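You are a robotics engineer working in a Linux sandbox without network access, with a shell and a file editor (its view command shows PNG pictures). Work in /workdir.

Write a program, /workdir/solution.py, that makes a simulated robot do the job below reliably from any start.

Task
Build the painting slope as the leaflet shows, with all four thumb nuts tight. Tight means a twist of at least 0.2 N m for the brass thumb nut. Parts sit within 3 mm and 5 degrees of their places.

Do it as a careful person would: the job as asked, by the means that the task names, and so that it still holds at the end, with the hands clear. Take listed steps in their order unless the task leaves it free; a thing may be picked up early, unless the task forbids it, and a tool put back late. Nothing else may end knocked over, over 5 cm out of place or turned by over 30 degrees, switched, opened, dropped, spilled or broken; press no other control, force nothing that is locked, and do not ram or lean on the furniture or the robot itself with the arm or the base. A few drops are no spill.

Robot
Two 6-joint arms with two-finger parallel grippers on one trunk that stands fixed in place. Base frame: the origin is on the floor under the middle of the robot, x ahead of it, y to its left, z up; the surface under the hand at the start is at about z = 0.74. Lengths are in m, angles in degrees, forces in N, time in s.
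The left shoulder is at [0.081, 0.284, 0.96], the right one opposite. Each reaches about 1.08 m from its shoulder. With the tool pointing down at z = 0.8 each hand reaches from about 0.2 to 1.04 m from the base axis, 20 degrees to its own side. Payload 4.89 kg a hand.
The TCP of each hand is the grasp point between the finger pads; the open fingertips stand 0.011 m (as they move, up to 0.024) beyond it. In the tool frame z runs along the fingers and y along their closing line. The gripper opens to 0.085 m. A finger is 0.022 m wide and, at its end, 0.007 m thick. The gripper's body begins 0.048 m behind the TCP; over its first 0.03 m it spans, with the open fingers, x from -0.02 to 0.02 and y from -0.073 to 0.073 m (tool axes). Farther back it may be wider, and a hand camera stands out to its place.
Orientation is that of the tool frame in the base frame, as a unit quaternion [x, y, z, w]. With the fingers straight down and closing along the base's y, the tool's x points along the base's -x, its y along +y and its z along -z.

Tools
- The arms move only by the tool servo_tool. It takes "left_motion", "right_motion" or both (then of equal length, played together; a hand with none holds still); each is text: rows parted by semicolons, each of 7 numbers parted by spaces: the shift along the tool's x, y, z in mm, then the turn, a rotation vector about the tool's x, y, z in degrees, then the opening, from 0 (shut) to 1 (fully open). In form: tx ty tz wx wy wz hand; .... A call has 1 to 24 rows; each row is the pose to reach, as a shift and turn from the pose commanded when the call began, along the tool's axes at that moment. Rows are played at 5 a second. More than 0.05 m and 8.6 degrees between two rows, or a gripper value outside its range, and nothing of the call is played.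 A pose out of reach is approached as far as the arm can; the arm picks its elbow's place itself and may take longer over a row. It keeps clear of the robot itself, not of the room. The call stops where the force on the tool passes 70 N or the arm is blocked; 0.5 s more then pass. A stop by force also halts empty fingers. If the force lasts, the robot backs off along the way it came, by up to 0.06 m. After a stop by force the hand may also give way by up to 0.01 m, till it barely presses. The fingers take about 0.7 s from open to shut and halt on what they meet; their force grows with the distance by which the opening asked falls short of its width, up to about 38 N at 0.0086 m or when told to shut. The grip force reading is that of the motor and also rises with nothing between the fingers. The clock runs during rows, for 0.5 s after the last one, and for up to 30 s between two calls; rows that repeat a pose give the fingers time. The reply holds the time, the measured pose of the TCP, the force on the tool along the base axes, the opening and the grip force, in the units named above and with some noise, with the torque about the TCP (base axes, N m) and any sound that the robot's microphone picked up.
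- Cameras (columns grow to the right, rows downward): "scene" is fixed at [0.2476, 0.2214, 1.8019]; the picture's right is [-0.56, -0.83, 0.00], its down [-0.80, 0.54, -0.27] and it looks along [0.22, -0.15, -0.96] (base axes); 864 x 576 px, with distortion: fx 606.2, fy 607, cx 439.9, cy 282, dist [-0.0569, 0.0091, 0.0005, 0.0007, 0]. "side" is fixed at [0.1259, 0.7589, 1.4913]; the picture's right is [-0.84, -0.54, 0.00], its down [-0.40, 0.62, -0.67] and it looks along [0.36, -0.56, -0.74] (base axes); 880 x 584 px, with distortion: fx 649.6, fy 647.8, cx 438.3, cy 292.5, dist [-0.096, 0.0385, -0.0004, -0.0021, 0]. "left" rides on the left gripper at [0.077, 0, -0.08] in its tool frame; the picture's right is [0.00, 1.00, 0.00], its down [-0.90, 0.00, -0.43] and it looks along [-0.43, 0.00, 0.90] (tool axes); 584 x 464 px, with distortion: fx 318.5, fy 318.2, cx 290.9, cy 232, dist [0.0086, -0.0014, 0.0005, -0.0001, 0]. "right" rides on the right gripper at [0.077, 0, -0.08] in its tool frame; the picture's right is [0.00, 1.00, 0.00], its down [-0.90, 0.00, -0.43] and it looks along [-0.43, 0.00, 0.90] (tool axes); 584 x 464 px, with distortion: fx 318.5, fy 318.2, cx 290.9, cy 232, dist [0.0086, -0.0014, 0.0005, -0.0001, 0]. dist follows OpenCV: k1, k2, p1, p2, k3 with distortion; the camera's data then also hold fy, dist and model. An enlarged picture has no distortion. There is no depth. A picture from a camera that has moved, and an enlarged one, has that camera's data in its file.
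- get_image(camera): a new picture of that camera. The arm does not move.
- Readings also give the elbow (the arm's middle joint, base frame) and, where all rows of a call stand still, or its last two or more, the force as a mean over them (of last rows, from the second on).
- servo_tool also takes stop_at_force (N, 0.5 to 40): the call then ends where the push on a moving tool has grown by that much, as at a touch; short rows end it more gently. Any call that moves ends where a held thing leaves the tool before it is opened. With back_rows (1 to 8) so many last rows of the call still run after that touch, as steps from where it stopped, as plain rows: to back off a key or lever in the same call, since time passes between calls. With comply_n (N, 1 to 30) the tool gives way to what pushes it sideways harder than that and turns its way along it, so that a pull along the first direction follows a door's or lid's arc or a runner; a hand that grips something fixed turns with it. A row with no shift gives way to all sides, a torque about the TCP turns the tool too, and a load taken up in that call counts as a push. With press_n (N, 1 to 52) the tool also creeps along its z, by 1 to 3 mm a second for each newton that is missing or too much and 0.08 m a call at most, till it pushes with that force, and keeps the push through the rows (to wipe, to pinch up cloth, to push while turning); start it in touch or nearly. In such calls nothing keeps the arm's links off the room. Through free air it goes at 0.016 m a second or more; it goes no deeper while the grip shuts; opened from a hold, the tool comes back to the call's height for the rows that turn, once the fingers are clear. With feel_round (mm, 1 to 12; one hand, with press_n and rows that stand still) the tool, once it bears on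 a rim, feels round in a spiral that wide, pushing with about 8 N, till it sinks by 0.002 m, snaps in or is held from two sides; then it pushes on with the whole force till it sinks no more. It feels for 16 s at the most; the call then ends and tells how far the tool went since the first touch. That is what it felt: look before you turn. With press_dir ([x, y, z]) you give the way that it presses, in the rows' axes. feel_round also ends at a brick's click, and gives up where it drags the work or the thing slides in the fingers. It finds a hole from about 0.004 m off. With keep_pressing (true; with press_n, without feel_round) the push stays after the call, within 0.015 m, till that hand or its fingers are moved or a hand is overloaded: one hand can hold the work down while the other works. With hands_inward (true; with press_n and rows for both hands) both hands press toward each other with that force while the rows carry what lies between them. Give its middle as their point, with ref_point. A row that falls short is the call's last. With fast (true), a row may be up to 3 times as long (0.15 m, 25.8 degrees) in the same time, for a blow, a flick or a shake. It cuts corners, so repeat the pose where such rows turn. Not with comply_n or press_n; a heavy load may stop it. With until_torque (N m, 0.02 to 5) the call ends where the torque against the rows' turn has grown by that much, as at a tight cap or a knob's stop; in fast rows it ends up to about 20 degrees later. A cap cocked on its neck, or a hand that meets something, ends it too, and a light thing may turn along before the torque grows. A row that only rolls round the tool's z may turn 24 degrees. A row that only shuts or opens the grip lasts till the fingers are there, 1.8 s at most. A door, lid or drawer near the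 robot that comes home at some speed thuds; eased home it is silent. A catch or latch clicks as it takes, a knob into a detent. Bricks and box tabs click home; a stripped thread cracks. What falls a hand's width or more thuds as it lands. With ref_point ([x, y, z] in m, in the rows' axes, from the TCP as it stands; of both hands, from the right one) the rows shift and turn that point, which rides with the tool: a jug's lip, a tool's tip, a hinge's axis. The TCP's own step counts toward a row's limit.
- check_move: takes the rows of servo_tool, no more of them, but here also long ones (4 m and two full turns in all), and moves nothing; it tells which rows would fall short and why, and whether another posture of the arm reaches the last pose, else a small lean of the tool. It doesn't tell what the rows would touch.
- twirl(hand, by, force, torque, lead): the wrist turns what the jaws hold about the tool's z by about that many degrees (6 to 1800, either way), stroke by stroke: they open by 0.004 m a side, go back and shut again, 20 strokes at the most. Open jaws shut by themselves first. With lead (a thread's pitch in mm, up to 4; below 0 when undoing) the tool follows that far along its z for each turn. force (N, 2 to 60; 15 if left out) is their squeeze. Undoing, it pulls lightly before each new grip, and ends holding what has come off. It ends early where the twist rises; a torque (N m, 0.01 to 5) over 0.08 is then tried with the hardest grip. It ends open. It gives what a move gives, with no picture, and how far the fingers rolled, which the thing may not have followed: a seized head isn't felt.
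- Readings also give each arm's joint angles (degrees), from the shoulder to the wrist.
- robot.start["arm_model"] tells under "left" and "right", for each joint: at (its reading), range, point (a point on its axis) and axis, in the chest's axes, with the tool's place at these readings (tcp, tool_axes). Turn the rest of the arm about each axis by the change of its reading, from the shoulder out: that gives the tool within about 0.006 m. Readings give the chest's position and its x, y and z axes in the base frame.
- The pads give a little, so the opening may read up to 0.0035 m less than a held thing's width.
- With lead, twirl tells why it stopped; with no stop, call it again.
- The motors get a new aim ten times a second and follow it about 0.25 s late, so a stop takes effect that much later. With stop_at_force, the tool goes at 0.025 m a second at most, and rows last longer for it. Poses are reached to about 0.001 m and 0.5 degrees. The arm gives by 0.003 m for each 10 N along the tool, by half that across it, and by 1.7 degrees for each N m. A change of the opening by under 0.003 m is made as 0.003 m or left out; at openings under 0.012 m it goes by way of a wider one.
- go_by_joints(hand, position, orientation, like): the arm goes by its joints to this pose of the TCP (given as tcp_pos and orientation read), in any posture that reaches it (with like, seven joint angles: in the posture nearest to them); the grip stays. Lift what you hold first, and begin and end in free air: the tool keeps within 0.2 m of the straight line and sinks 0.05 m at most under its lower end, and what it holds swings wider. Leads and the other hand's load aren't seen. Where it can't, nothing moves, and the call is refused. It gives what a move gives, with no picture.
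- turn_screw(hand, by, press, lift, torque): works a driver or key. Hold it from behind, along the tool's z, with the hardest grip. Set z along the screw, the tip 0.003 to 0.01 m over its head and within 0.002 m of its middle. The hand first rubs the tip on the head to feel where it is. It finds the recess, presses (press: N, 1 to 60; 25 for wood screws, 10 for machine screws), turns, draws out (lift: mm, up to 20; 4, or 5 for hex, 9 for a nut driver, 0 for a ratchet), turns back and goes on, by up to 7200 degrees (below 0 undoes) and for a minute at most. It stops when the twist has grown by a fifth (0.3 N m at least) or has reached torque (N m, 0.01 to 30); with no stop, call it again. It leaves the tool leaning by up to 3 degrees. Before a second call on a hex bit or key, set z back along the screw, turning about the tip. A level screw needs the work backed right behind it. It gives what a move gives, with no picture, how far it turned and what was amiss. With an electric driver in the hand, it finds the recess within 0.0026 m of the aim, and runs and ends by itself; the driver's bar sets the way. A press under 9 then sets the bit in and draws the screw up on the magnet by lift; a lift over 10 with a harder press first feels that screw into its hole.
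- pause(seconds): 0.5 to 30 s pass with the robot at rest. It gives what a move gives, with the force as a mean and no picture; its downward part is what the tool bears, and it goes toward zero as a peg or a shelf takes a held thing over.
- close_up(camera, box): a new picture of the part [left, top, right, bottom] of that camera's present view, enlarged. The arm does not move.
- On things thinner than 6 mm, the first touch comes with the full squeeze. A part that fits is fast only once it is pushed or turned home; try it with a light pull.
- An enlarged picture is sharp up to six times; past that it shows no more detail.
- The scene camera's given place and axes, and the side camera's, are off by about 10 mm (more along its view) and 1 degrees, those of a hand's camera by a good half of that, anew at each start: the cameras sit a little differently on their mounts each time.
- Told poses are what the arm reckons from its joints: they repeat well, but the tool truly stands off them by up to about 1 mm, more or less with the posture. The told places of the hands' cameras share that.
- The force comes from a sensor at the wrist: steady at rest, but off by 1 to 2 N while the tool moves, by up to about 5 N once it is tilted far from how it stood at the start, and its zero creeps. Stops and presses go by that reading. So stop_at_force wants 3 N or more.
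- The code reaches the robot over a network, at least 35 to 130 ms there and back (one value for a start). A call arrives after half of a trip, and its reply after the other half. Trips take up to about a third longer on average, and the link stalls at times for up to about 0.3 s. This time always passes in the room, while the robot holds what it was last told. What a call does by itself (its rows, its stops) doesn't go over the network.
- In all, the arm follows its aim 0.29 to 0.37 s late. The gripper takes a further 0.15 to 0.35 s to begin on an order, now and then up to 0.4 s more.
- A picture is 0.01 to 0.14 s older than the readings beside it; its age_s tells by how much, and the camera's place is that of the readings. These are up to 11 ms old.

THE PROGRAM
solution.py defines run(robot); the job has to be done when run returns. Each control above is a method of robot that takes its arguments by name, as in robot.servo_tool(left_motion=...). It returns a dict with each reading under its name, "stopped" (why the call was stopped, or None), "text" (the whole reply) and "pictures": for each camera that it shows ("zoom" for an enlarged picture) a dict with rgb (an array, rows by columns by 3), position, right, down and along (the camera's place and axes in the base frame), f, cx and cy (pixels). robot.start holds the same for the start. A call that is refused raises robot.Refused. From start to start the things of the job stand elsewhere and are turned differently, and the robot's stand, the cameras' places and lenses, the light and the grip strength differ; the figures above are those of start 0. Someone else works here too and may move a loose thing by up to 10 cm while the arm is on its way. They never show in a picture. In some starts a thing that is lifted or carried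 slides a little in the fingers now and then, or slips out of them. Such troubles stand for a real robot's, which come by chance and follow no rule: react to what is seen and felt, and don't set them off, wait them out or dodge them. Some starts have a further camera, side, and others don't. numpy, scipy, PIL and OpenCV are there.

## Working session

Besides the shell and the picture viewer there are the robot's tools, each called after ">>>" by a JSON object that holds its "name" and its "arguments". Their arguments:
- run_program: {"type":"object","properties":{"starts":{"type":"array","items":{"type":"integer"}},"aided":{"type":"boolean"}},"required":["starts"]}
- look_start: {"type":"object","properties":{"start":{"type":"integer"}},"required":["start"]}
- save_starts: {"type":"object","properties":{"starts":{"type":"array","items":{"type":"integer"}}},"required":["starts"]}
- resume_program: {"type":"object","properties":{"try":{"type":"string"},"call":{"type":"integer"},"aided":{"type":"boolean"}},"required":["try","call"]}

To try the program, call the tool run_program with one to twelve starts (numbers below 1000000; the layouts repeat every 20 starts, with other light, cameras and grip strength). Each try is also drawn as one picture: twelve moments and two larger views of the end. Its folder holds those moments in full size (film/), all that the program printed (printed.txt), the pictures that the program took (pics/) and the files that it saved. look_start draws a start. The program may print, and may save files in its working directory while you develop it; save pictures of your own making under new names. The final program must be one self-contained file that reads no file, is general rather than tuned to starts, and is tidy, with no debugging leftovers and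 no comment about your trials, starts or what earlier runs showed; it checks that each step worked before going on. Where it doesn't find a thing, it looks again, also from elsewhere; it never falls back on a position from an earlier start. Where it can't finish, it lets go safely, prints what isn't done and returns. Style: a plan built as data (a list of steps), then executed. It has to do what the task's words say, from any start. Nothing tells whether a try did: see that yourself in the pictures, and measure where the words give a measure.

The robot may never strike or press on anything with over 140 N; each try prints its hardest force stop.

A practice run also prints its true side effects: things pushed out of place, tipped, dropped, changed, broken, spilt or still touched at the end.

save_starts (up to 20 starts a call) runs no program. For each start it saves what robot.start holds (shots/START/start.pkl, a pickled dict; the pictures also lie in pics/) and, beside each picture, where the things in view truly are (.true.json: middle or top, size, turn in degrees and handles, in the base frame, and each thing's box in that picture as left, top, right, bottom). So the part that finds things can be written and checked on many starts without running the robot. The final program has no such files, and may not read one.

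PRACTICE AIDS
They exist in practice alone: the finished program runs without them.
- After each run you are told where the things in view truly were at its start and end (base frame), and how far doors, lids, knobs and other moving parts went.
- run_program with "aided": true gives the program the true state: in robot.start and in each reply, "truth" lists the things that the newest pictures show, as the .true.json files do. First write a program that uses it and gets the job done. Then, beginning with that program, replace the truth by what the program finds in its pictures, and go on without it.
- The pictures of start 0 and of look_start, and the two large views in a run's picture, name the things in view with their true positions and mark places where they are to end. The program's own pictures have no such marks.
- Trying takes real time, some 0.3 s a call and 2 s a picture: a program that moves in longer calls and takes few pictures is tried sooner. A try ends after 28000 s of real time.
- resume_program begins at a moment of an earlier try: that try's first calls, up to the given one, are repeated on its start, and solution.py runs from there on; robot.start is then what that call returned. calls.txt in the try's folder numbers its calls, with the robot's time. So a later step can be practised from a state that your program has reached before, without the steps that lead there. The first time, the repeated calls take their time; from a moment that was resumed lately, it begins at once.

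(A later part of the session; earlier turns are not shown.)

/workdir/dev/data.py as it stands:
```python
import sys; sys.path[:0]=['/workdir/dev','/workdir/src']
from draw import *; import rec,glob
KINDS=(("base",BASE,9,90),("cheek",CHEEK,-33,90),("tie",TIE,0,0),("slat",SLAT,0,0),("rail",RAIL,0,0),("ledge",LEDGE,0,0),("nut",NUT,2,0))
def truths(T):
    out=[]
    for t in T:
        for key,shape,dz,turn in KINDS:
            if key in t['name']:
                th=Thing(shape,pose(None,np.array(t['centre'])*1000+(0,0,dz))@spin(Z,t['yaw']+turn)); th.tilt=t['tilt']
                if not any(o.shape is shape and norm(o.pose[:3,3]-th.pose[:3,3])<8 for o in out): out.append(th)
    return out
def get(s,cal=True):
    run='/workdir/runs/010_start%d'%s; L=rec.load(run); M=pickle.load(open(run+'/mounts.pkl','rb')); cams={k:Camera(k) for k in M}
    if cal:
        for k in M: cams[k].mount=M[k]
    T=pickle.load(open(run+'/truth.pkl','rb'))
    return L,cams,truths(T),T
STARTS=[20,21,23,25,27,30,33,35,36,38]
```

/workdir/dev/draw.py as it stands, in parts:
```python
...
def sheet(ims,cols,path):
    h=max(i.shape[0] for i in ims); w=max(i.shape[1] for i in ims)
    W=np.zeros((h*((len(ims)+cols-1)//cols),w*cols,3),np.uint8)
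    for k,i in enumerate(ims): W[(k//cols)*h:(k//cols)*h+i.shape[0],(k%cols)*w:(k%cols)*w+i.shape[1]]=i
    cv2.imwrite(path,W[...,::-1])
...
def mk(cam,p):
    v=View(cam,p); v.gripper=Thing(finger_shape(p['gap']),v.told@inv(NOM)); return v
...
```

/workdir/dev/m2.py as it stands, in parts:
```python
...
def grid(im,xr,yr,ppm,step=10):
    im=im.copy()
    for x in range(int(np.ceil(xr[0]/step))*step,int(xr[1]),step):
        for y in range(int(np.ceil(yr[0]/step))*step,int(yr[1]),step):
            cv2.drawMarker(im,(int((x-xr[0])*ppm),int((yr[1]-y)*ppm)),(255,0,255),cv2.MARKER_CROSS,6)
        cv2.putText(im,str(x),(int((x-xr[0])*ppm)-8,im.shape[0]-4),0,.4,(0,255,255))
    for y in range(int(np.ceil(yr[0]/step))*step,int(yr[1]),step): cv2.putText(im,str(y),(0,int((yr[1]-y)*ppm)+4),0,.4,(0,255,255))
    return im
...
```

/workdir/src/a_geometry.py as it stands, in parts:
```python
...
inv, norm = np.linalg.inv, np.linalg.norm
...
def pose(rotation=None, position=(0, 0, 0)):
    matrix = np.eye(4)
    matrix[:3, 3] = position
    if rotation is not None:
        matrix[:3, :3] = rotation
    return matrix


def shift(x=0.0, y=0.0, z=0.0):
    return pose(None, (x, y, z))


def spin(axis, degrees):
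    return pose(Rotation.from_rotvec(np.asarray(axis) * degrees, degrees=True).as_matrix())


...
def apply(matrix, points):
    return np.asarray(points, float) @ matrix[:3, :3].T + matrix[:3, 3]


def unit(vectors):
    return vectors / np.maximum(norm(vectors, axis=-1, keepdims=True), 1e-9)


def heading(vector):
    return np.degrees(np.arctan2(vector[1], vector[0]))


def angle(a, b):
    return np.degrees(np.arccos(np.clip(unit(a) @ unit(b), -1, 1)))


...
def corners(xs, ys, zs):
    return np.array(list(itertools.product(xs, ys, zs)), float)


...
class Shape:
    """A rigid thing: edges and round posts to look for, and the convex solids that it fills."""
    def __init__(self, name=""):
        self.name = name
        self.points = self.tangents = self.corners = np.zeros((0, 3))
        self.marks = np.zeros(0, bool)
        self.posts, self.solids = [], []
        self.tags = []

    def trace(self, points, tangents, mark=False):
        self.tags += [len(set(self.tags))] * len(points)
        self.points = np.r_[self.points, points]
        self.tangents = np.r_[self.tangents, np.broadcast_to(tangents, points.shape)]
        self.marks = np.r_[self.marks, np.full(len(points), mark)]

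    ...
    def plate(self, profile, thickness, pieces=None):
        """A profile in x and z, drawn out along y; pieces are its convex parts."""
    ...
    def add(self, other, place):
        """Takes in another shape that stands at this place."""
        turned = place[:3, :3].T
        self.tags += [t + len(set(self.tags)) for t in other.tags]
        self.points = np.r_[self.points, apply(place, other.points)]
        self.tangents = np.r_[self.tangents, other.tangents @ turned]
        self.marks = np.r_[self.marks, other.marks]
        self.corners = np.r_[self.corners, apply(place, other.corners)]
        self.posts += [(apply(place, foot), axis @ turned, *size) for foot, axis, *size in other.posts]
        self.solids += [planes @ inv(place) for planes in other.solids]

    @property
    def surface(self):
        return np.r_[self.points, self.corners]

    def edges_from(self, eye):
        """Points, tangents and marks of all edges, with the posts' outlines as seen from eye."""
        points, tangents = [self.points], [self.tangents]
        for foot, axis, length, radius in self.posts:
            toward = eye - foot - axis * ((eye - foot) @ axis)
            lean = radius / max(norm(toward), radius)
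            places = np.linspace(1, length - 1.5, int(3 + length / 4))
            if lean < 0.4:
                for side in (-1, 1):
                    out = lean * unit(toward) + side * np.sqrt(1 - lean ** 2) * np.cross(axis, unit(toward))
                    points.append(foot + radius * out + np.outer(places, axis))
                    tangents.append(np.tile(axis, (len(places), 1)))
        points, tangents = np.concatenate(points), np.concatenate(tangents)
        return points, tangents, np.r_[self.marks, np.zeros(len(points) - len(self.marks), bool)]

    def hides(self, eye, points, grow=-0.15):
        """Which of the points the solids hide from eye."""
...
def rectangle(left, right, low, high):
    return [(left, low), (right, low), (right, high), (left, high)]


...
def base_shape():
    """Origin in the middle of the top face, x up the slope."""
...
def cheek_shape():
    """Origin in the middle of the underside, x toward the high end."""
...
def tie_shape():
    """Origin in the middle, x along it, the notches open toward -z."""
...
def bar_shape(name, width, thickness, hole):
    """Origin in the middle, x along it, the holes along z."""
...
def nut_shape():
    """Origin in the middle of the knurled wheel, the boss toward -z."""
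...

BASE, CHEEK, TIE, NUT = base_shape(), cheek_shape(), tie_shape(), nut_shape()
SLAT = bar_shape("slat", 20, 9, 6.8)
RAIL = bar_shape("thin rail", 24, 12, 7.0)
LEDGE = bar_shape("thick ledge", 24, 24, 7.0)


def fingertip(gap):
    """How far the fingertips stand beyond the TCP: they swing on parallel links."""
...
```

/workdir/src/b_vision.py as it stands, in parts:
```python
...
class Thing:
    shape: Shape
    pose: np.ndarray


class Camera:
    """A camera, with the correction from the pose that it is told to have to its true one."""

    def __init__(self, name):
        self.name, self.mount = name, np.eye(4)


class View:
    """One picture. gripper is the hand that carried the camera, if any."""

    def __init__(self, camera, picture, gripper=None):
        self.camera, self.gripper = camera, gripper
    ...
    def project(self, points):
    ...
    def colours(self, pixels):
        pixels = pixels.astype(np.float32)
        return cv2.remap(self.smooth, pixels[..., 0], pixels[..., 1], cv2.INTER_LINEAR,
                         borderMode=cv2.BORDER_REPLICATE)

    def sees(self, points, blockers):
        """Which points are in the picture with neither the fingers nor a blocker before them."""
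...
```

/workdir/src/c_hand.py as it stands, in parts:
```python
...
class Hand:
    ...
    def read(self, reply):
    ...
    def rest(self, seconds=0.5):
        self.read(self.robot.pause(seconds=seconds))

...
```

View /tmp/s.png

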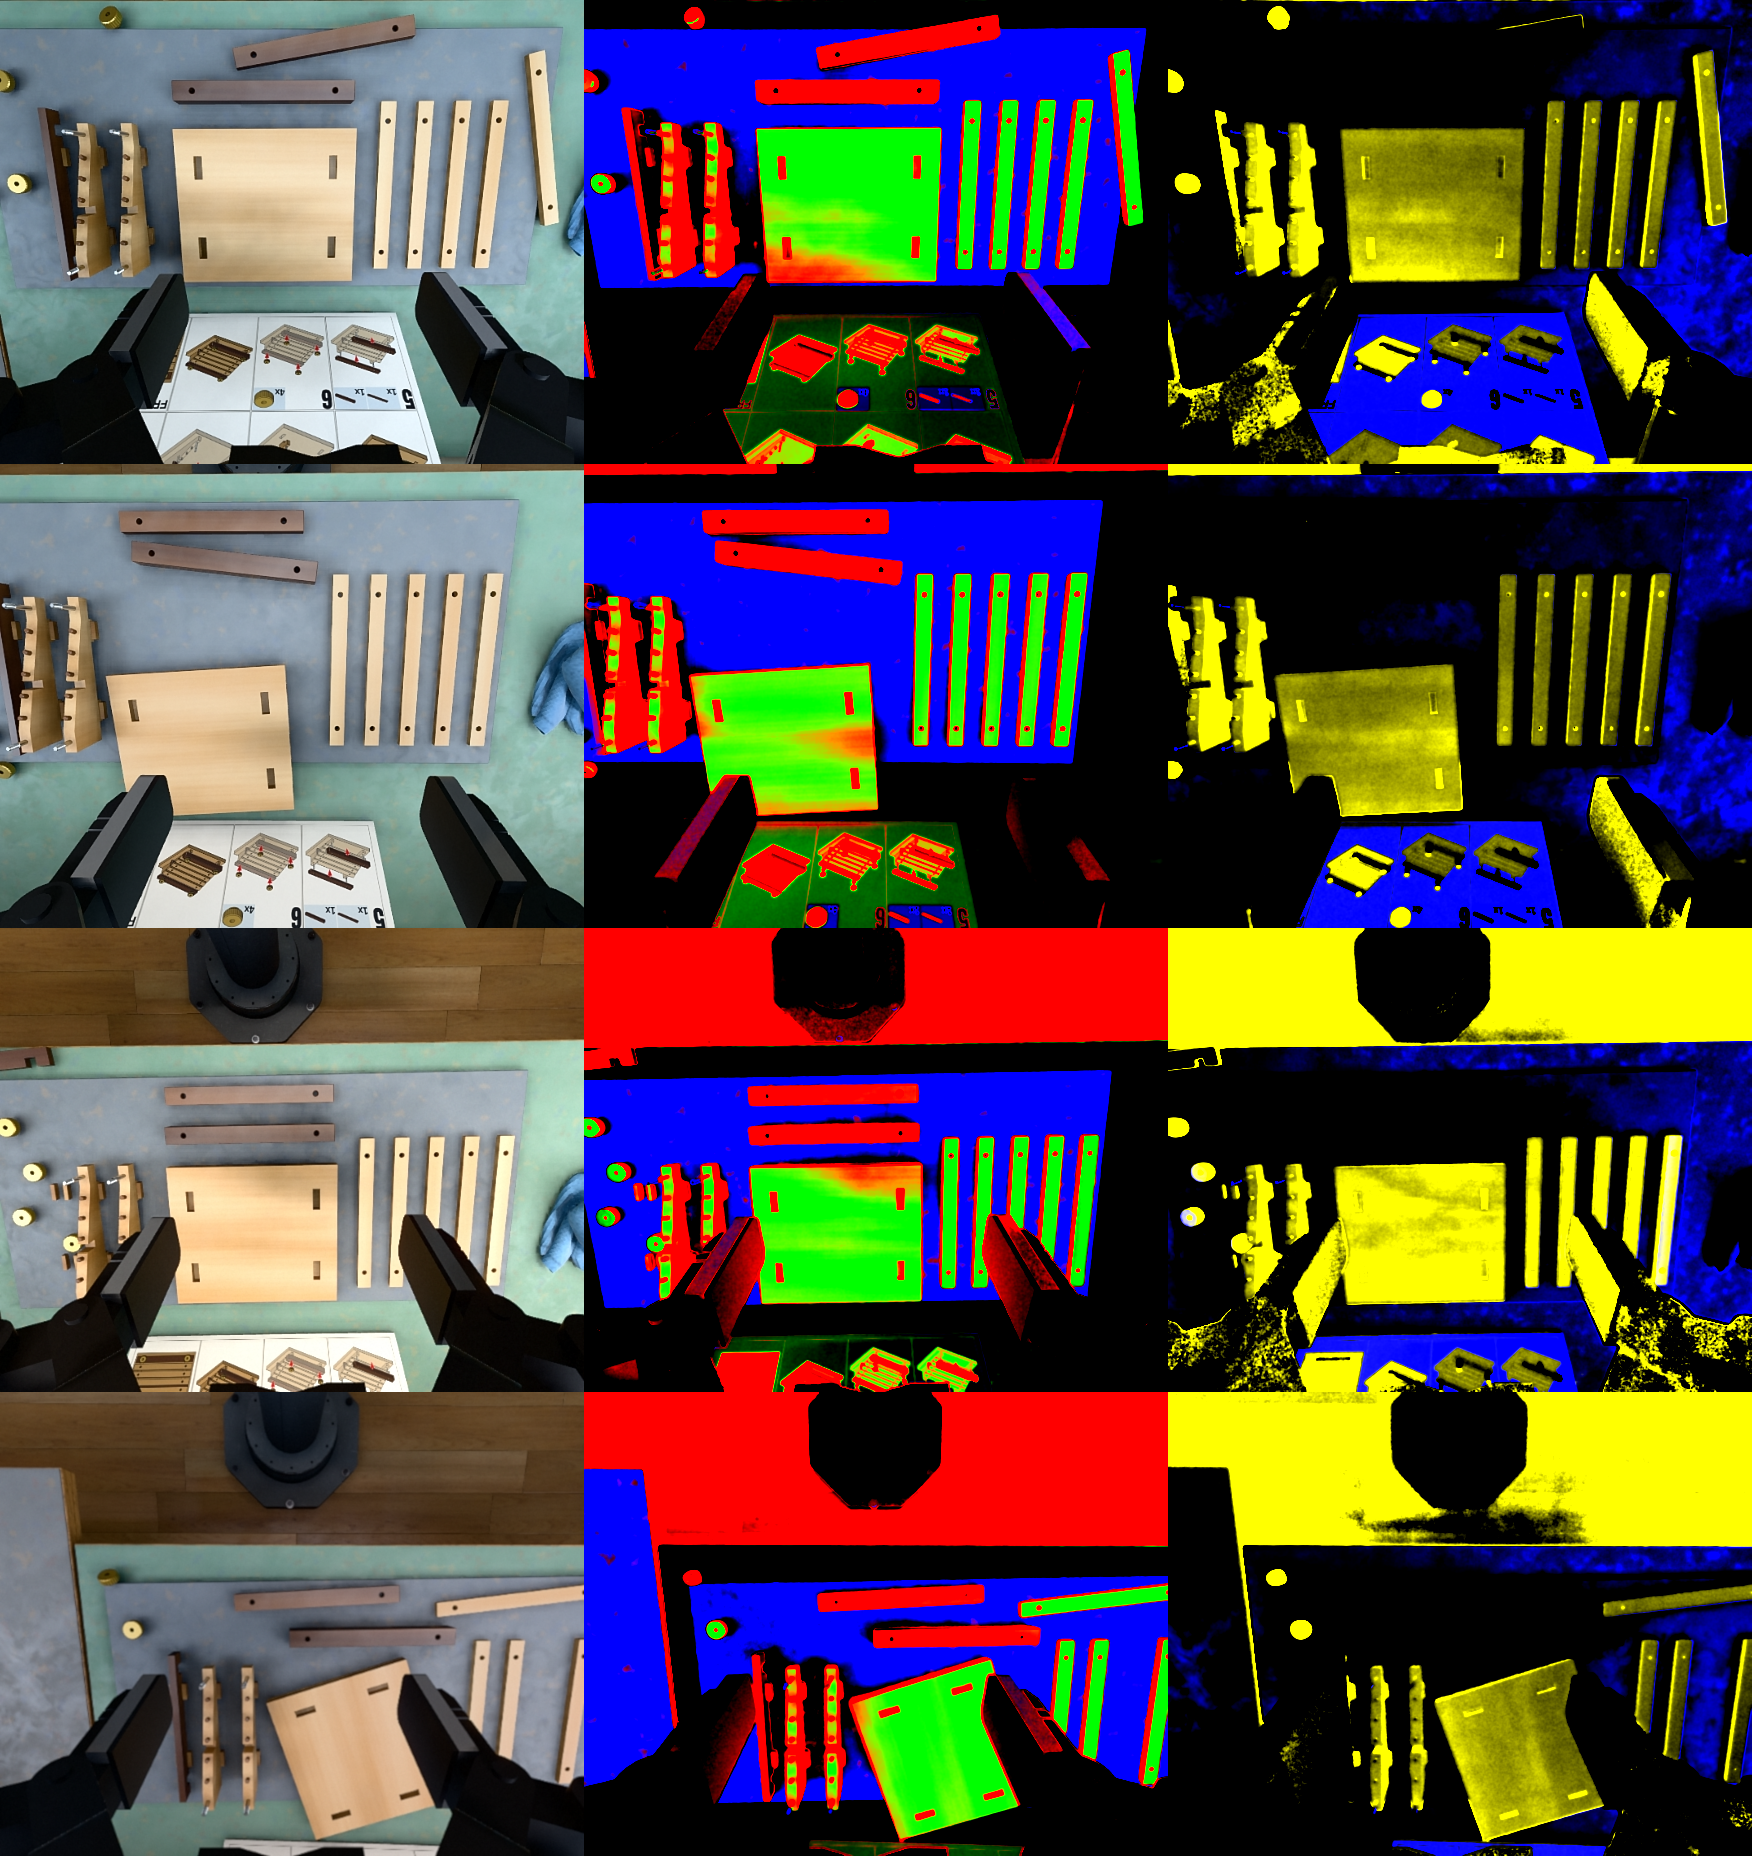

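```bash
cd /workdir; python - <<'E'
import re
p='src/a_geometry.py'; s=open(p).read()
s=s.replace('''        self.posts, self.solids = [], []
        self.tags = []
''','''        self.posts, self.solids = [], []
''').replace('''        self.tags += [len(set(self.tags))] * len(points)
''','').replace('''        self.tags += [t + len(set(self.tags)) for t in other.tags]
''','')
s=s.replace('''    def edges_from(self, eye):''','''    @property
    def middle(self):
        return (self.corners.min(axis=0) + self.corners.max(axis=0)) / 2

    def edges_from(self, eye):''')
s=s.replace('''BASE, CHEEK, TIE, NUT = base_shape(), cheek_shape(), tie_shape(), nut_shape()
''','''def plate_shape(name, profile, length):
    shape = Shape(name)
    shape.plate(profile, length)
    return shape


BASE, CHEEK, TIE, NUT = base_shape(), cheek_shape(), tie_shape(), nut_shape()
''')
s=s.replace('''LEDGE = bar_shape("thick ledge", 24, 24, 7.0)
''','''LEDGE = bar_shape("thick ledge", 24, 24, 7.0)
MAT = plate_shape("mat", rectangle(-175, 175, -9, 0), 760)
LEAFLET = plate_shape("leaflet", [(0, 0), (193, 0), (96.5, 265)], 420)
''')
open(p,'w').write(s)
p='src/b_vision.py'; s=open(p).read()
s=s.replace('''    shape: Shape
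    pose: np.ndarray

''','''    shape: Shape
    pose: np.ndarray

    @property
    def middle(self):
        return apply(self.pose, self.shape.middle)

    @property
    def surface(self):
        return apply(self.pose, self.shape.surface)

    def clearance(self, points):
        return self.shape.clearance(apply(inv(self.pose), points))

''',1)
open(p,'w').write(s)
E
cat > src/d_find.py <<'E'
from c_hand import *  # build: drop


# ---------------------------------------------------------------- finding things

TABLE = 740.0
GRID_CORNER, GRID_STEP, GRID_SIZE = np.array([250, -600, TABLE]), np.array([2.5, 2.5, 4]), (280, 520, 32)
MATERIALS = ("warm", "pale", "dark", "mat", "paper")


def ramp(values, zero, one):
    return np.clip((values - zero) / (one - zero), 0, 1)


def materials(rgb):
    """How much each pixel looks like each of MATERIALS; colours are taken against the grey ones."""
    red, green, blue = np.moveaxis(np.log(rgb + 8), -1, 0)
    tones = np.dstack([red - green, green - blue, green]) - (-0.05, -0.05, 4.85)
    grey = (abs(tones) < (0.12, 0.15, 0.4)).all(axis=-1)
    red, yellow, light = np.moveaxis(tones - (np.median(tones[grey], axis=0) if grey.any() else 0), -1, 0)
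    golden = ramp(red + yellow, 0.15, 0.28) * ramp(red, -0.04, 0.01)
    reddish = ramp(red, 0.04, 0.11)
    return np.dstack([np.maximum(golden, reddish), golden * ramp(light, -0.1, 0.2),
                      reddish * ramp(light, 0.35, 0.15),
                      ramp(np.hypot(red, yellow), 0.11, 0.07) * ramp(abs(light), 0.5, 0.3),
                      ramp(light, 0.05, 0.2) * ramp(red, -0.06, 0) * ramp(yellow, 0.2, 0.12)])


def top_view(view):
    """The picture laid on the table's plane at twice the grid's fineness: weight, edges, materials."""
    cells = np.moveaxis(np.mgrid[:2 * GRID_SIZE[0], :2 * GRID_SIZE[1], :1][..., 0], 0, -1)
    points = GRID_CORNER + cells * GRID_STEP / 2
    pixels = view.project(points.reshape(-1, 3)).reshape(*points.shape[:2], 2).astype(np.float32)
    seen = view.sees(points[::4, ::4].reshape(-1, 3), []).reshape(points[::4, ::4].shape[:2])
    seen = cv2.erode(np.kron(seen, np.ones((4, 4), np.float32)), np.ones((9, 9)))
    logs = np.log(view.colours(pixels) + 20)
    slope = (np.gradient(logs, axis=0) + 1j * np.gradient(logs, axis=1)) ** 2
    edge = -slope.sum(axis=-1) / (abs(slope).sum(axis=-1) + 0.06 ** 2)
    stuff = cv2.remap(materials(view.smooth).astype(np.float32), pixels, None, cv2.INTER_NEAREST)
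    layers = np.dstack([np.ones_like(seen), edge.real, edge.imag, stuff]).astype(np.float32)
    return cv2.GaussianBlur(layers * seen[..., None], (0, 0), 1.0)


class Pattern:
    """What shows from above of a shape that rests in one way: level edges, and points inside it."""

    def __init__(self, shape, material, roll=0):
        self.shape, self.material = shape, MATERIALS.index(material)
        turned = spin(X, roll) @ shift(*-shape.middle)
        self.rest = shift(z=-apply(turned, shape.corners)[:, 2].min()) @ turned
        eye = apply(inv(self.rest), (0, 0, 5000))
        points, tangents, _ = shape.edges_from(eye)
        shown = ~shape.hides(eye, points, grow=-0.02)
        points, tangents = apply(self.rest, points), tangents @ self.rest[:3, :3].T
        shown &= (abs(tangents[:, 2]) < 0.5) & (points[:, 2] < 110)
        shown[shown] = [points[i, 2] > points[shown][near, 2].max() - 1 for i, near in zip(
            np.flatnonzero(shown), cKDTree(points[shown, :2]).query_ball_point(points[shown, :2], 1))]
        random = np.random.default_rng(0)
        some = random.permutation(np.flatnonzero(shown))[:80]
        self.points, self.directions = points[some], (unit(tangents[some, :2]) @ (1, 1j)) ** 2
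        inner = random.uniform(shape.corners.min(axis=0), shape.corners.max(axis=0), (20000, 3))
        depth = -shape.clearance(inner)
        inner = apply(self.rest, inner[(depth > 1.5) & (depth < 5)])
        self.inner = inner[inner[:, 2] < 110][:40]


class Survey:
    """Overview pictures, stacked into a grid: at its true height a thing shows alike in all of them."""

    def __init__(self, views):
        self.views = views
        self.edges = np.zeros(GRID_SIZE, np.complex64)
        self.stuff = np.zeros((*GRID_SIZE, len(MATERIALS)), np.uint8)
        tops = [top_view(view) for view in views]
        for level in range(GRID_SIZE[2]):
            total = 0
            for view, top in zip(views, tops):
                x, y, z = (view.pose[:3, 3] - GRID_CORNER) / GRID_STEP
                scale = z / (z - level)
                warp = 2 * np.array([[scale, 0, y * (1 - scale)], [0, scale, x * (1 - scale)]])
                total = total + cv2.warpAffine(top, warp, GRID_SIZE[1::-1],
                                               flags=cv2.INTER_LINEAR | cv2.WARP_INVERSE_MAP)
            mean = total / np.maximum(total[..., :1], 1)
            self.edges[:, :, level] = mean[..., 1] + 1j * mean[..., 2]
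            self.stuff[:, :, level] = 255 * np.clip(mean[..., 3:], 0, 1)

    @staticmethod
    def cells(points, places):
        """The cells of the points at each place; a place is x, y, z, heading and rise."""
        x, y, z, turn, rise = places.T[..., None]
        flat = (points[:, :2] @ (1, 1j)) * np.exp(1j * np.radians(turn))
        moved = x + flat.real, y + flat.imag, z + points[:, 2] + np.radians(rise) * points[:, 0]
        return tuple(np.clip(((values - corner) / step + 0.5).astype(int), 0, size - 1)
                     for values, corner, step, size in zip(moved, GRID_CORNER, GRID_STEP, GRID_SIZE))

    def filled(self, points, material, places):
        return self.stuff[..., material][self.cells(points, places)].mean(axis=1) / 255

    def score(self, pattern, places):
        expected = pattern.directions * np.exp(2j * np.radians(places[:, 3:4]))
        edges = (self.edges[self.cells(pattern.points, places)] * expected.conj()).real.mean(axis=1)
        return self.filled(pattern.inner, pattern.material, places) * (edges + 0.1)

    def search(self, pattern, count):
        """The places where the pattern fits best, by random draws that then climb."""
        random = np.random.default_rng(0)
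        far = GRID_CORNER + GRID_STEP * GRID_SIZE
        places = random.uniform((*GRID_CORNER, 0, 0), (*far[:2], TABLE + 12, 360, 0), (400000, 5))
        places[::2, 2] += random.uniform(0, 85, len(places[::2]))
        for some, least in ((1, 0.3), (6, 0.3)):
            places = places[self.filled(pattern.inner[:some], pattern.material, places) > least]
        lever = np.radians(abs(pattern.points[:, :2]).max())
        for keep, apart_by, step in ((400, 8, 6), (200, 8, 5), (100, 10, 4), (60, 12, 3), (40, 12, 2), (count, 14, 1)):
            places = self.best(pattern, places, keep, apart_by)
            for _ in range(2):
                moves = random.normal(size=(len(places), 20, 5)) * step * (0.6, 0.6, 0.8, 1 / lever, 0.4)
                slides = random.normal(size=(len(places), 20)) * step * lever * (np.arange(20) % 2)
                moves[..., 0] += slides * np.cos(np.radians(places[:, 3:4]))
                moves[..., 1] += slides * np.sin(np.radians(places[:, 3:4]))
                moves[:, 0] = 0
                tries = places[:, None] + moves
                tries[..., 2] = np.maximum(tries[..., 2], TABLE - 3)
                scores = self.score(pattern, tries.reshape(-1, 5)).reshape(len(places), 20)
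                places = tries[np.arange(len(places)), scores.argmax(axis=1)]
        return self.best(pattern, places, count, 14)

    def best(self, pattern, places, count, apart_by):
        places = places[np.argsort(-self.score(pattern, places))][:20 * count]
        tree, taken, kept = cKDTree(places[:, :2]), np.zeros(len(places), bool), []
        for index, place in enumerate(places):
            if not taken[index] and len(kept) < count:
                kept.append(index)
                taken[tree.query_ball_point(place[:2], apart_by)] = True
        return places[kept]

    def carve(self, thing):
        """Takes a thing that has been found out of the grid."""
        cells = (thing.surface - GRID_CORNER) / GRID_STEP
        low, high = np.clip([cells.min(axis=0) - 2, cells.max(axis=0) + 3], 0, GRID_SIZE).astype(int)
        cells = np.mgrid[low[0]:high[0], low[1]:high[1], low[2]:high[2]].reshape(3, -1)
        inside = thing.clearance(GRID_CORNER + cells.T * GRID_STEP) < 2
        self.stuff[tuple(cells[:, inside])] = 0

    def sightings(self, patterns, count):
        """Rough things, the likeliest first; what is carved out meanwhile no longer counts."""
        found = [(pattern, place[None]) for pattern in patterns for place in self.search(pattern, count)]
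        while found:
            scores = [self.score(*sighting)[0] for sighting in found]
            pattern, ((*position, turn, rise),) = found.pop(np.argmax(scores))
            yield max(scores), Thing(pattern.shape, shift(*position) @ spin(Z, turn) @ spin(Y, -rise) @ pattern.rest)
E
cat > dev/t_find.py <<'E'
from data import *
from d_find import *
import time
PAT={'mat':[Pattern(MAT,'mat')],'leaflet':[Pattern(LEAFLET,'paper')],'base':[Pattern(BASE,'warm')],'cheek':[Pattern(CHEEK,'warm',r) for r in(0,90,-90)],
 'slat':[Pattern(SLAT,'pale',r) for r in (0,90)],'dark':[Pattern(RAIL,'dark'),Pattern(TIE,'dark')],'nut':[Pattern(NUT,'warm'),Pattern(NUT,'warm',90)]}
N={'mat':1,'leaflet':1,'base':1,'cheek':2,'slat':5,'dark':3,'nut':4}
for s in map(int,sys.argv[1:]):
    L,cams,th,T=get(s); V=[mk(cams[q['cam']],q) for q in L if q['name']=='survey']
    t0=time.time(); S=Survey(V); print('start',s,'grid %.1f'%(time.time()-t0),[(t['centre'],t['yaw']) for t in T if t['name']=='leaflet'][:1])
    for k,p in PAT.items():
        t0=time.time(); line=''
        for n,(sc,t) in enumerate(S.sightings(p,N[k]+6)):
            if n>N[k]+1: break
            if k in('mat','leaflet'):
                if n==0: line+=' %.2f %s %.1f'%(sc,t.middle,heading(t.pose[:3,0]))
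                else: line+=' %.2f'%sc
            else:
                o=min(th,key=lambda o:norm(o.middle-t.middle)); d=norm((o.middle-t.middle)[:2])
                line+=' %.2f:%s(%.0f,%.0f)'%(sc,o.shape.name[:4] if d<15 else '-',d,t.surface[:,2].max()-o.surface[:,2].max())
            if n<N[k] and k!='mat': S.carve(t)
        print(' ',k,'%.1fs'%(time.time()-t0),line)
E
cd dev; python t_find.py 20 21 35
```

```text
start 20 grid 1.9 [([0.828, 0.024, 0.873], -87.0)]
  mat 0.6s  0.31 [477.88  85.9  755.91] -179.9 0.28 0.28
  leaflet 0.3s  0.31 [833.56  33.78 874.76] -176.7 0.07 0.04
  base 0.7s  0.86:base(1,1) 0.03:-(52,0) 0.02:-(22,0)
  cheek 2.3s  0.47:chee(1,1) 0.36:chee(6,-21) 0.36:-(295,32) 0.35:-(276,78)
  slat 0.6s  0.80:slat(2,4) 0.77:slat(2,2) 0.76:slat(1,4) 0.73:slat(1,3) 0.66:slat(1,4) 0.48:-(20,84) 0.39:-(25,91)
  dark 0.7s  0.74:tie (1,-2) 0.68:thin(2,-0) 0.64:-(268,5) 0.64:thin(12,16) 0.63:thic(0,9)
  nut 0.9s  0.78:nut(1,2) 0.78:nut(1,1) 0.78:nut(1,3) 0.77:nut(1,1) 0.51:-(279,-1) 0.51:-(105,37)
start 21 grid 1.6 []
  mat 0.5s  0.29 [577.53 101.73 784.72] -0.0 0.27 0.24
  leaflet 0.2s  0.18 [991.36  39.39 867.63] 177.1 0.11 0.11
  base 1.0s  0.84:base(2,2) 0.08:-(23,-4) 0.07:-(62,2)
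  cheek 3.3s  0.47:chee(1,-2) 0.47:chee(3,-5) 0.36:-(265,29) 0.34:-(248,68)
  slat 0.6s  0.79:slat(2,4) 0.75:slat(2,4) 0.69:slat(3,4) 0.65:slat(4,5) 0.58:slat(3,1) 0.49:-(15,70) 0.47:-(33,75)
  dark 1.0s  0.74:thic(2,0) 0.74:thin(1,-1) 0.72:-(129,84) 0.71:-(147,108) 0.70:tie (1,-2)
  nut 1.2s  0.77:nut(1,-0) 0.77:nut(2,-2) 0.77:nut(1,1) 0.57:-(269,19) 0.56:-(254,46) 0.53:-(230,91)
start 35 grid 1.6 [([0.895, 0.065, 0.873], -90.0)]
  mat 0.4s  0.29 [534.57  38.5  822.78] -0.0 0.28 0.27
  leaflet 0.3s  0.26 [879.9   58.97 887.52] -180.0 0.14 0.13
  base 0.7s  0.90:base(1,2) 0.19:-(53,1) 0.17:-(34,4)
  cheek 2.4s  0.40:chee(4,1) 0.38:-(305,-8) 0.33:-(269,58) 0.30:-(262,65)
  slat 0.5s  0.78:slat(1,3) 0.72:slat(1,-0) 0.69:slat(1,3) 0.68:slat(1,0) 0.67:slat(0,4) 0.36:-(95,23) 0.32:-(104,23)
  dark 0.8s  0.72:thic(1,-1) 0.68:thin(1,-2) 0.61:-(265,16) 0.55:-(237,18) 0.55:-(268,21)
  nut 0.9s  0.80:nut(1,2) 0.79:nut(1,1) 0.78:nut(1,2) 0.74:nut(2,1) 0.51:-(309,33) 0.50:-(236,65)
```

```bash
cd /workdir/dev; cat > t2.py <<'E'
from data import *
from d_find import *
s=int(sys.argv[1]); L,cams,th,T=get(s); V=[mk(cams[q['cam']],q) for q in L if q['name']=='survey']
S=Survey(V)
print([(t['name'],t['centre'],t['yaw'],t['tilt']) for t in T if 'tie' in t['name'] or 'cheek' in t['name']])
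ims=[]
for l in (2,4,12):
    e=S.edges[:,:,l]; h=(np.angle(e)%(2*np.pi))/(2*np.pi)*180
    im=cv2.cvtColor(np.dstack([h,np.full(h.shape,255),np.clip(abs(e)*255,0,255)]).astype('u1'),cv2.COLOR_HSV2RGB)
    ims+=[cv2.resize(a,None,fx=1.7,fy=1.7,interpolation=cv2.INTER_NEAREST) for a in(im,S.stuff[:,:,l][...,[2,1,3]])]
sheet(ims,2,'/tmp/s.png')
E
python t2.py 35
```

```text
[('sloping cheek', [0.607, -0.118, 0.793], -90.0, 0), ('sloping cheek', [0.607, -0.173, 0.793], -90.0, 0), ('notched tie bar', [0.372, -0.331, 0.745], 95.0, 90)]
```

View /tmp/s.png

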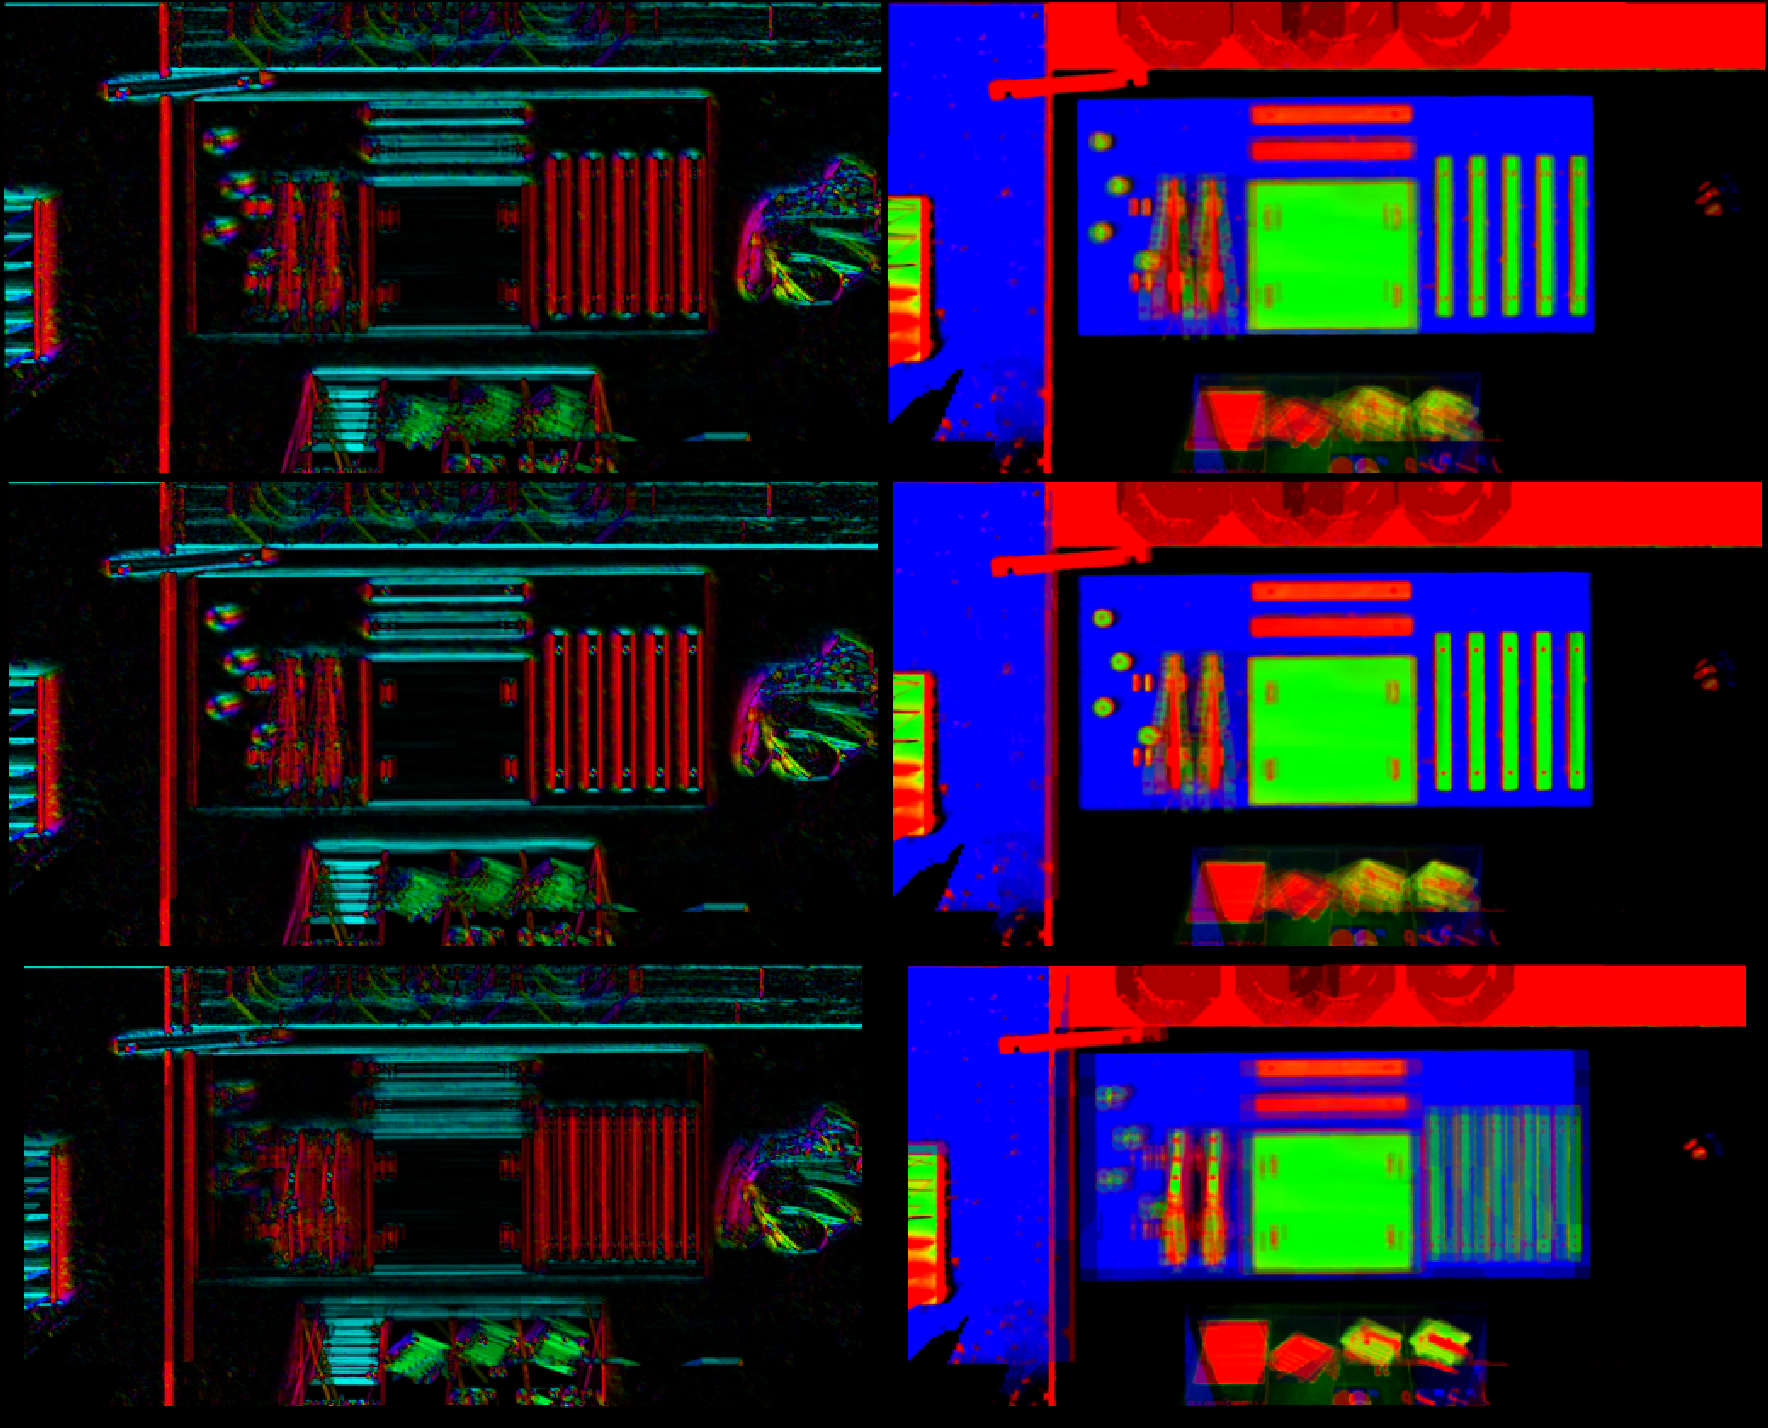

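```bash
cd /workdir; python - <<'E'
p='src/d_find.py'; s=open(p).read()
s=s.replace('''    def __init__(self, shape, material, roll=0):
        self.shape, self.material = shape, MATERIALS.index(material)
''','''    def __init__(self, shape, material, roll=0, highest=95):
        self.shape, self.material, self.highest = shape, MATERIALS.index(material), TABLE + highest
''')
s=s.replace('''        self.inner = inner[inner[:, 2] < 110][:40]
''','''        self.inner = inner[inner[:, 2] < 110][:40]
        around = abs(self.points).max(axis=0) + 10
        outer = random.uniform(-around, around, (5000, 3))
        self.outer = outer[(abs(outer[:, :2]) > around[:2] - 3).any(axis=1)][:30] * (1, 1, 0) - 2 * Z
''')
s=s.replace('''        return self.filled(pattern.inner, pattern.material, places) * (edges + 0.1)
''','''        inner, outer = (self.filled(points, pattern.material, places) for points in (pattern.inner, pattern.outer))
        return inner * (1 - 0.8 * outer) * (edges + 0.15)
''')
s=s.replace('''        places[::2, 2] += random.uniform(0, 85, len(places[::2]))
''','''        places[::3, 2] = random.uniform(TABLE, pattern.highest, len(places[::3]))
''')
s=s.replace('''np.maximum(tries[..., 2], TABLE - 3)''','''np.clip(tries[..., 2], TABLE - 3, pattern.highest)''')
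s=s.replace("0.06 ** 2","0.045 ** 2")
open(p,'w').write(s)
E
cd dev; sed -i "s/Pattern(MAT,'mat')/Pattern(MAT,'mat',highest=3)/; s/Pattern(LEAFLET,'paper')/Pattern(LEAFLET,'paper',highest=3)/; s/Pattern(BASE,'warm')/Pattern(BASE,'warm',highest=12)/; s/Pattern(CHEEK,'warm',r)/Pattern(CHEEK,'warm',r,40)/" t_find.py; (python t_find.py 20 21 23 25 27 > /tmp/a.txt &  python t_find.py 30 33 35 36 38 > /tmp/b.txt; wait); cat /tmp/a.txt /tmp/b.txt
```

```text
start 20 grid 2.5 [([0.828, 0.024, 0.873], -87.0)]
  mat 0.6s  0.31 [ 537.33 -489.44  743.82] 89.9 0.30 0.30
  leaflet 0.4s  0.32 [833.61  32.01 875.28] -176.6 0.06 0.05
  base 0.8s  0.69:base(1,9) 0.27:-(363,7) 0.15:-(19,-1)
  cheek 2.2s  0.29:-(78,14) 0.27:-(314,-2) 0.25:-(183,31) 0.24:-(95,2)
  slat 0.9s  0.84:slat(1,4) 0.80:slat(1,4) 0.78:slat(1,4) 0.77:slat(1,4) 0.75:slat(3,4) 0.55:-(22,86) 0.44:-(31,101)
  dark 0.9s  0.70:thic(2,5) 0.67:-(265,15) 0.64:-(184,17) 0.64:thin(1,3) 0.53:thin(10,21)
  nut 1.0s  0.84:nut(1,2) 0.82:nut(1,1) 0.82:nut(0,2) 0.77:nut(1,3) 0.55:-(287,15) 0.54:-(285,19)
start 21 grid 3.0 []
  mat 0.7s  0.32 [ 680.76 -485.56  741.49] -89.9 0.29 0.27
  leaflet 0.2s  0.19 [986.1   50.29 868.88] 177.0 0.08 0.08
  base 1.0s  0.58:base(2,5) 0.23:-(303,23) 0.14:-(18,-1)
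  cheek 3.4s  0.27:-(279,9) 0.25:-(299,13) 0.25:-(138,60) 0.24:-(44,16)
  slat 0.8s  0.85:slat(1,5) 0.78:slat(2,5) 0.76:slat(2,2) 0.71:slat(3,4) 0.65:slat(1,5) 0.55:-(22,95) 0.51:-(54,81)
  dark 1.5s  0.83:thin(1,1) 0.81:thic(2,-0) 0.69:-(91,20) 0.55:tie (1,5) 0.55:-(129,89)
  nut 1.6s  0.83:nut(2,3) 0.83:nut(2,2) 0.79:nut(3,-4) 0.52:nut(2,-7) 0.51:-(244,26) 0.51:-(271,11)
start 23 grid 2.1 [([0.859, 0.092, 0.873], -87.0)]
  mat 0.6s  0.27 [510.35 -26.57 747.5 ] -179.8 0.27 0.26
  leaflet 0.4s  0.29 [830.78 103.2  869.18] -177.5 0.07 0.06
  base 1.2s  0.74:base(1,3) 0.14:-(23,-2) 0.12:-(22,-2)
  cheek 2.3s  0.34:chee(2,-2) 0.29:chee(1,3) 0.28:-(126,10) 0.26:-(93,15)
  slat 0.7s  0.87:slat(0,1) 0.84:slat(1,1) 0.81:slat(1,4) 0.79:slat(1,4) 0.79:slat(2,1) 0.38:-(113,23) 0.37:-(110,24)
  dark 0.7s  0.85:thin(1,-1) 0.80:thic(0,1) 0.68:-(86,12) 0.63:-(84,23) 0.59:-(102,61)
  nut 1.0s  0.84:nut(0,1) 0.84:nut(2,1) 0.82:nut(1,2) 0.78:nut(1,3) 0.49:-(79,26) 0.46:-(102,25)
start 25 grid 2.8 []
  mat 0.6s  0.31 [ 683.74 -487.24  742.15] -89.8 0.28 0.27
  leaflet 0.6s  0.22 [932.88 -36.26 870.29] 176.1 0.11 0.08
  base 1.8s  0.62:base(2,0) 0.07:-(39,-1) 0.07:-(68,7)
  cheek 3.6s  0.29:chee(4,-5) 0.26:-(73,18) 0.26:-(333,22) 0.25:-(270,-15)
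  slat 0.7s  0.82:slat(3,2) 0.77:slat(3,1) 0.76:slat(0,5) 0.74:slat(2,8) 0.73:slat(2,4) 0.37:-(101,23) 0.34:-(98,22)
  dark 1.3s  0.78:thin(1,1) 0.69:thic(1,1) 0.59:tie (5,4) 0.56:-(112,16) 0.52:-(239,81)
  nut 1.5s  0.83:nut(1,2) 0.80:nut(3,1) 0.80:nut(2,2) 0.79:nut(3,3) 0.45:-(114,82) 0.43:-(186,77)
start 27 grid 1.7 []
  mat 0.6s  0.36 [607.35 -24.57 741.5 ] -179.9 0.29 0.28
  leaflet 0.4s  0.15 [987.62  61.98 870.68] 179.5 0.10 0.09
  base 1.4s  0.63:base(2,4) 0.11:-(78,18) 0.09:-(56,18)
  cheek 3.3s  0.32:chee(2,1) 0.31:-(73,89) 0.29:chee(1,2) 0.27:-(57,20)
  slat 0.7s  0.78:slat(1,4) 0.76:slat(1,6) 0.75:slat(2,2) 0.72:slat(2,4) 0.71:slat(1,3) 0.45:-(96,12) 0.44:-(90,26)
  dark 1.2s  0.77:thin(2,1) 0.71:thic(2,2) 0.57:-(55,52) 0.56:-(108,6) 0.51:-(74,76)
  nut 1.2s  0.82:nut(2,-2) 0.81:nut(3,1) 0.81:nut(2,-3) 0.71:nut(4,1) 0.38:-(230,44) 0.37:-(129,29)
start 30 grid 2.8 []
  mat 0.5s  0.30 [ 730.26 -486.5   742.53] -89.8 0.28 0.26
  leaflet 0.3s  0.17 [983.92 -47.74 865.79] 174.2 0.12 0.10
  base 1.4s  0.63:base(1,3) 0.14:-(24,2) 0.13:-(51,15)
  cheek 4.2s  0.34:chee(0,-2) 0.32:chee(3,-8) 0.29:-(285,-9) 0.27:-(86,14)
  slat 0.8s  0.84:slat(1,4) 0.82:slat(2,4) 0.79:slat(1,1) 0.77:slat(1,3) 0.74:slat(1,4) 0.48:-(66,3) 0.43:-(88,23)
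  dark 2.2s  0.80:thin(1,4) 0.78:thic(1,2) 0.61:tie (0,4) 0.57:-(271,107) 0.54:-(208,110)
  nut 1.6s  0.86:nut(0,1) 0.86:nut(0,2) 0.83:nut(0,1) 0.81:nut(1,1) 0.52:-(305,14) 0.48:-(321,2)
start 33 grid 2.6 []
  mat 0.6s  0.33 [554.68 -78.12 745.77] -179.8 0.29 0.26
  leaflet 0.4s  0.25 [943.33 -38.43 868.73] -179.8 0.06 0.04
  base 0.8s  0.62:base(1,5) 0.07:-(21,2) 0.04:-(19,0)
  cheek 2.8s  0.32:chee(7,3) 0.28:chee(2,1) 0.24:-(140,31) 0.23:-(80,19)
  slat 0.8s  0.83:slat(1,3) 0.80:slat(1,5) 0.79:slat(1,4) 0.76:slat(3,5) 0.74:slat(1,2) 0.39:slat(2,24) 0.39:-(33,32)
  dark 1.4s  0.80:thin(0,3) 0.72:thic(1,4) 0.59:-(31,19) 0.58:-(85,30) 0.53:tie (1,-0)
  nut 1.1s  0.84:nut(0,1) 0.84:nut(1,2) 0.81:nut(2,1) 0.81:nut(0,3) 0.79:-(18,80) 0.51:nut(14,79)
start 35 grid 2.1 [([0.895, 0.065, 0.873], -90.0)]
  mat 0.6s  0.33 [561.41  25.51 747.5 ] -179.9 0.28 0.27
  leaflet 0.4s  0.27 [875.37  85.75 873.55] 179.8 0.02 0.01
  base 0.7s  0.75:base(0,2) 0.15:-(23,-5) 0.13:-(24,11)
  cheek 2.7s  0.34:-(291,10) 0.34:chee(1,-1) 0.33:chee(0,-0) 0.32:-(287,23)
  slat 0.7s  0.78:slat(1,4) 0.78:slat(1,4) 0.75:slat(2,4) 0.74:slat(1,3) 0.65:slat(2,4) 0.45:-(94,23) 0.43:-(93,10)
  dark 1.1s  0.81:thin(1,2) 0.80:thic(2,1) 0.60:-(253,36) 0.59:tie (5,4) 0.59:-(233,28)
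  nut 1.2s  0.83:nut(0,3) 0.83:nut(0,0) 0.82:nut(1,0) 0.56:nut(1,2) 0.55:-(303,37) 0.53:-(285,34)
start 36 grid 2.3 []
  mat 0.7s  0.42 [ 683.73 -435.06  747.48] -89.8 0.36 0.33
  leaflet 0.2s  0.13 [965.3  192.83 869.69] 161.9 0.05 0.05
  base 1.0s  0.55:base(2,4) 0.30:-(342,18) 0.28:slat(3,4)
  cheek 3.3s  0.34:chee(1,-1) 0.27:-(75,19) 0.26:-(69,94) 0.26:-(282,-7)
  slat 0.7s  0.86:slat(1,13) 0.84:slat(1,4) 0.80:slat(0,4) 0.79:slat(2,4) 0.78:slat(1,3) 0.51:-(19,61) 0.50:-(19,73)
  dark 1.2s  0.77:thin(1,4) 0.77:thic(1,3) 0.59:-(75,5) 0.56:-(245,-2) 0.47:-(88,82)
  nut 1.8s  0.83:nut(2,1) 0.82:nut(2,2) 0.81:nut(1,2) 0.77:nut(1,3) 0.50:-(82,23) 0.44:-(223,48)
start 38 grid 2.3 [([0.925, -0.061, 0.873], -90.0)]
  mat 0.5s  0.26 [609.36 -43.14 741.5 ] -0.1 0.24 0.23
  leaflet 0.4s  0.23 [933.03  -9.65 870.45] 180.0 0.10 0.10
  base 1.2s  0.70:base(0,2) 0.16:-(24,-1) 0.11:-(33,15)
  cheek 3.0s  0.32:chee(1,-1) 0.31:chee(9,-6) 0.26:-(287,-70) 0.26:-(110,69)
  slat 0.6s  0.86:slat(0,4) 0.86:slat(0,4) 0.84:slat(1,4) 0.83:slat(1,4) 0.82:slat(1,4) 0.40:-(54,16) 0.40:-(90,23)
  dark 1.1s  0.81:thic(0,0) 0.74:thin(1,-1) 0.63:tie (1,4) 0.62:-(59,14) 0.61:-(89,12)
  nut 1.3s  0.87:nut(0,3) 0.85:nut(0,-0) 0.62:nut(4,-4) 0.54:nut(4,10) 0.45:-(163,52) 0.38:-(203,-3)
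```

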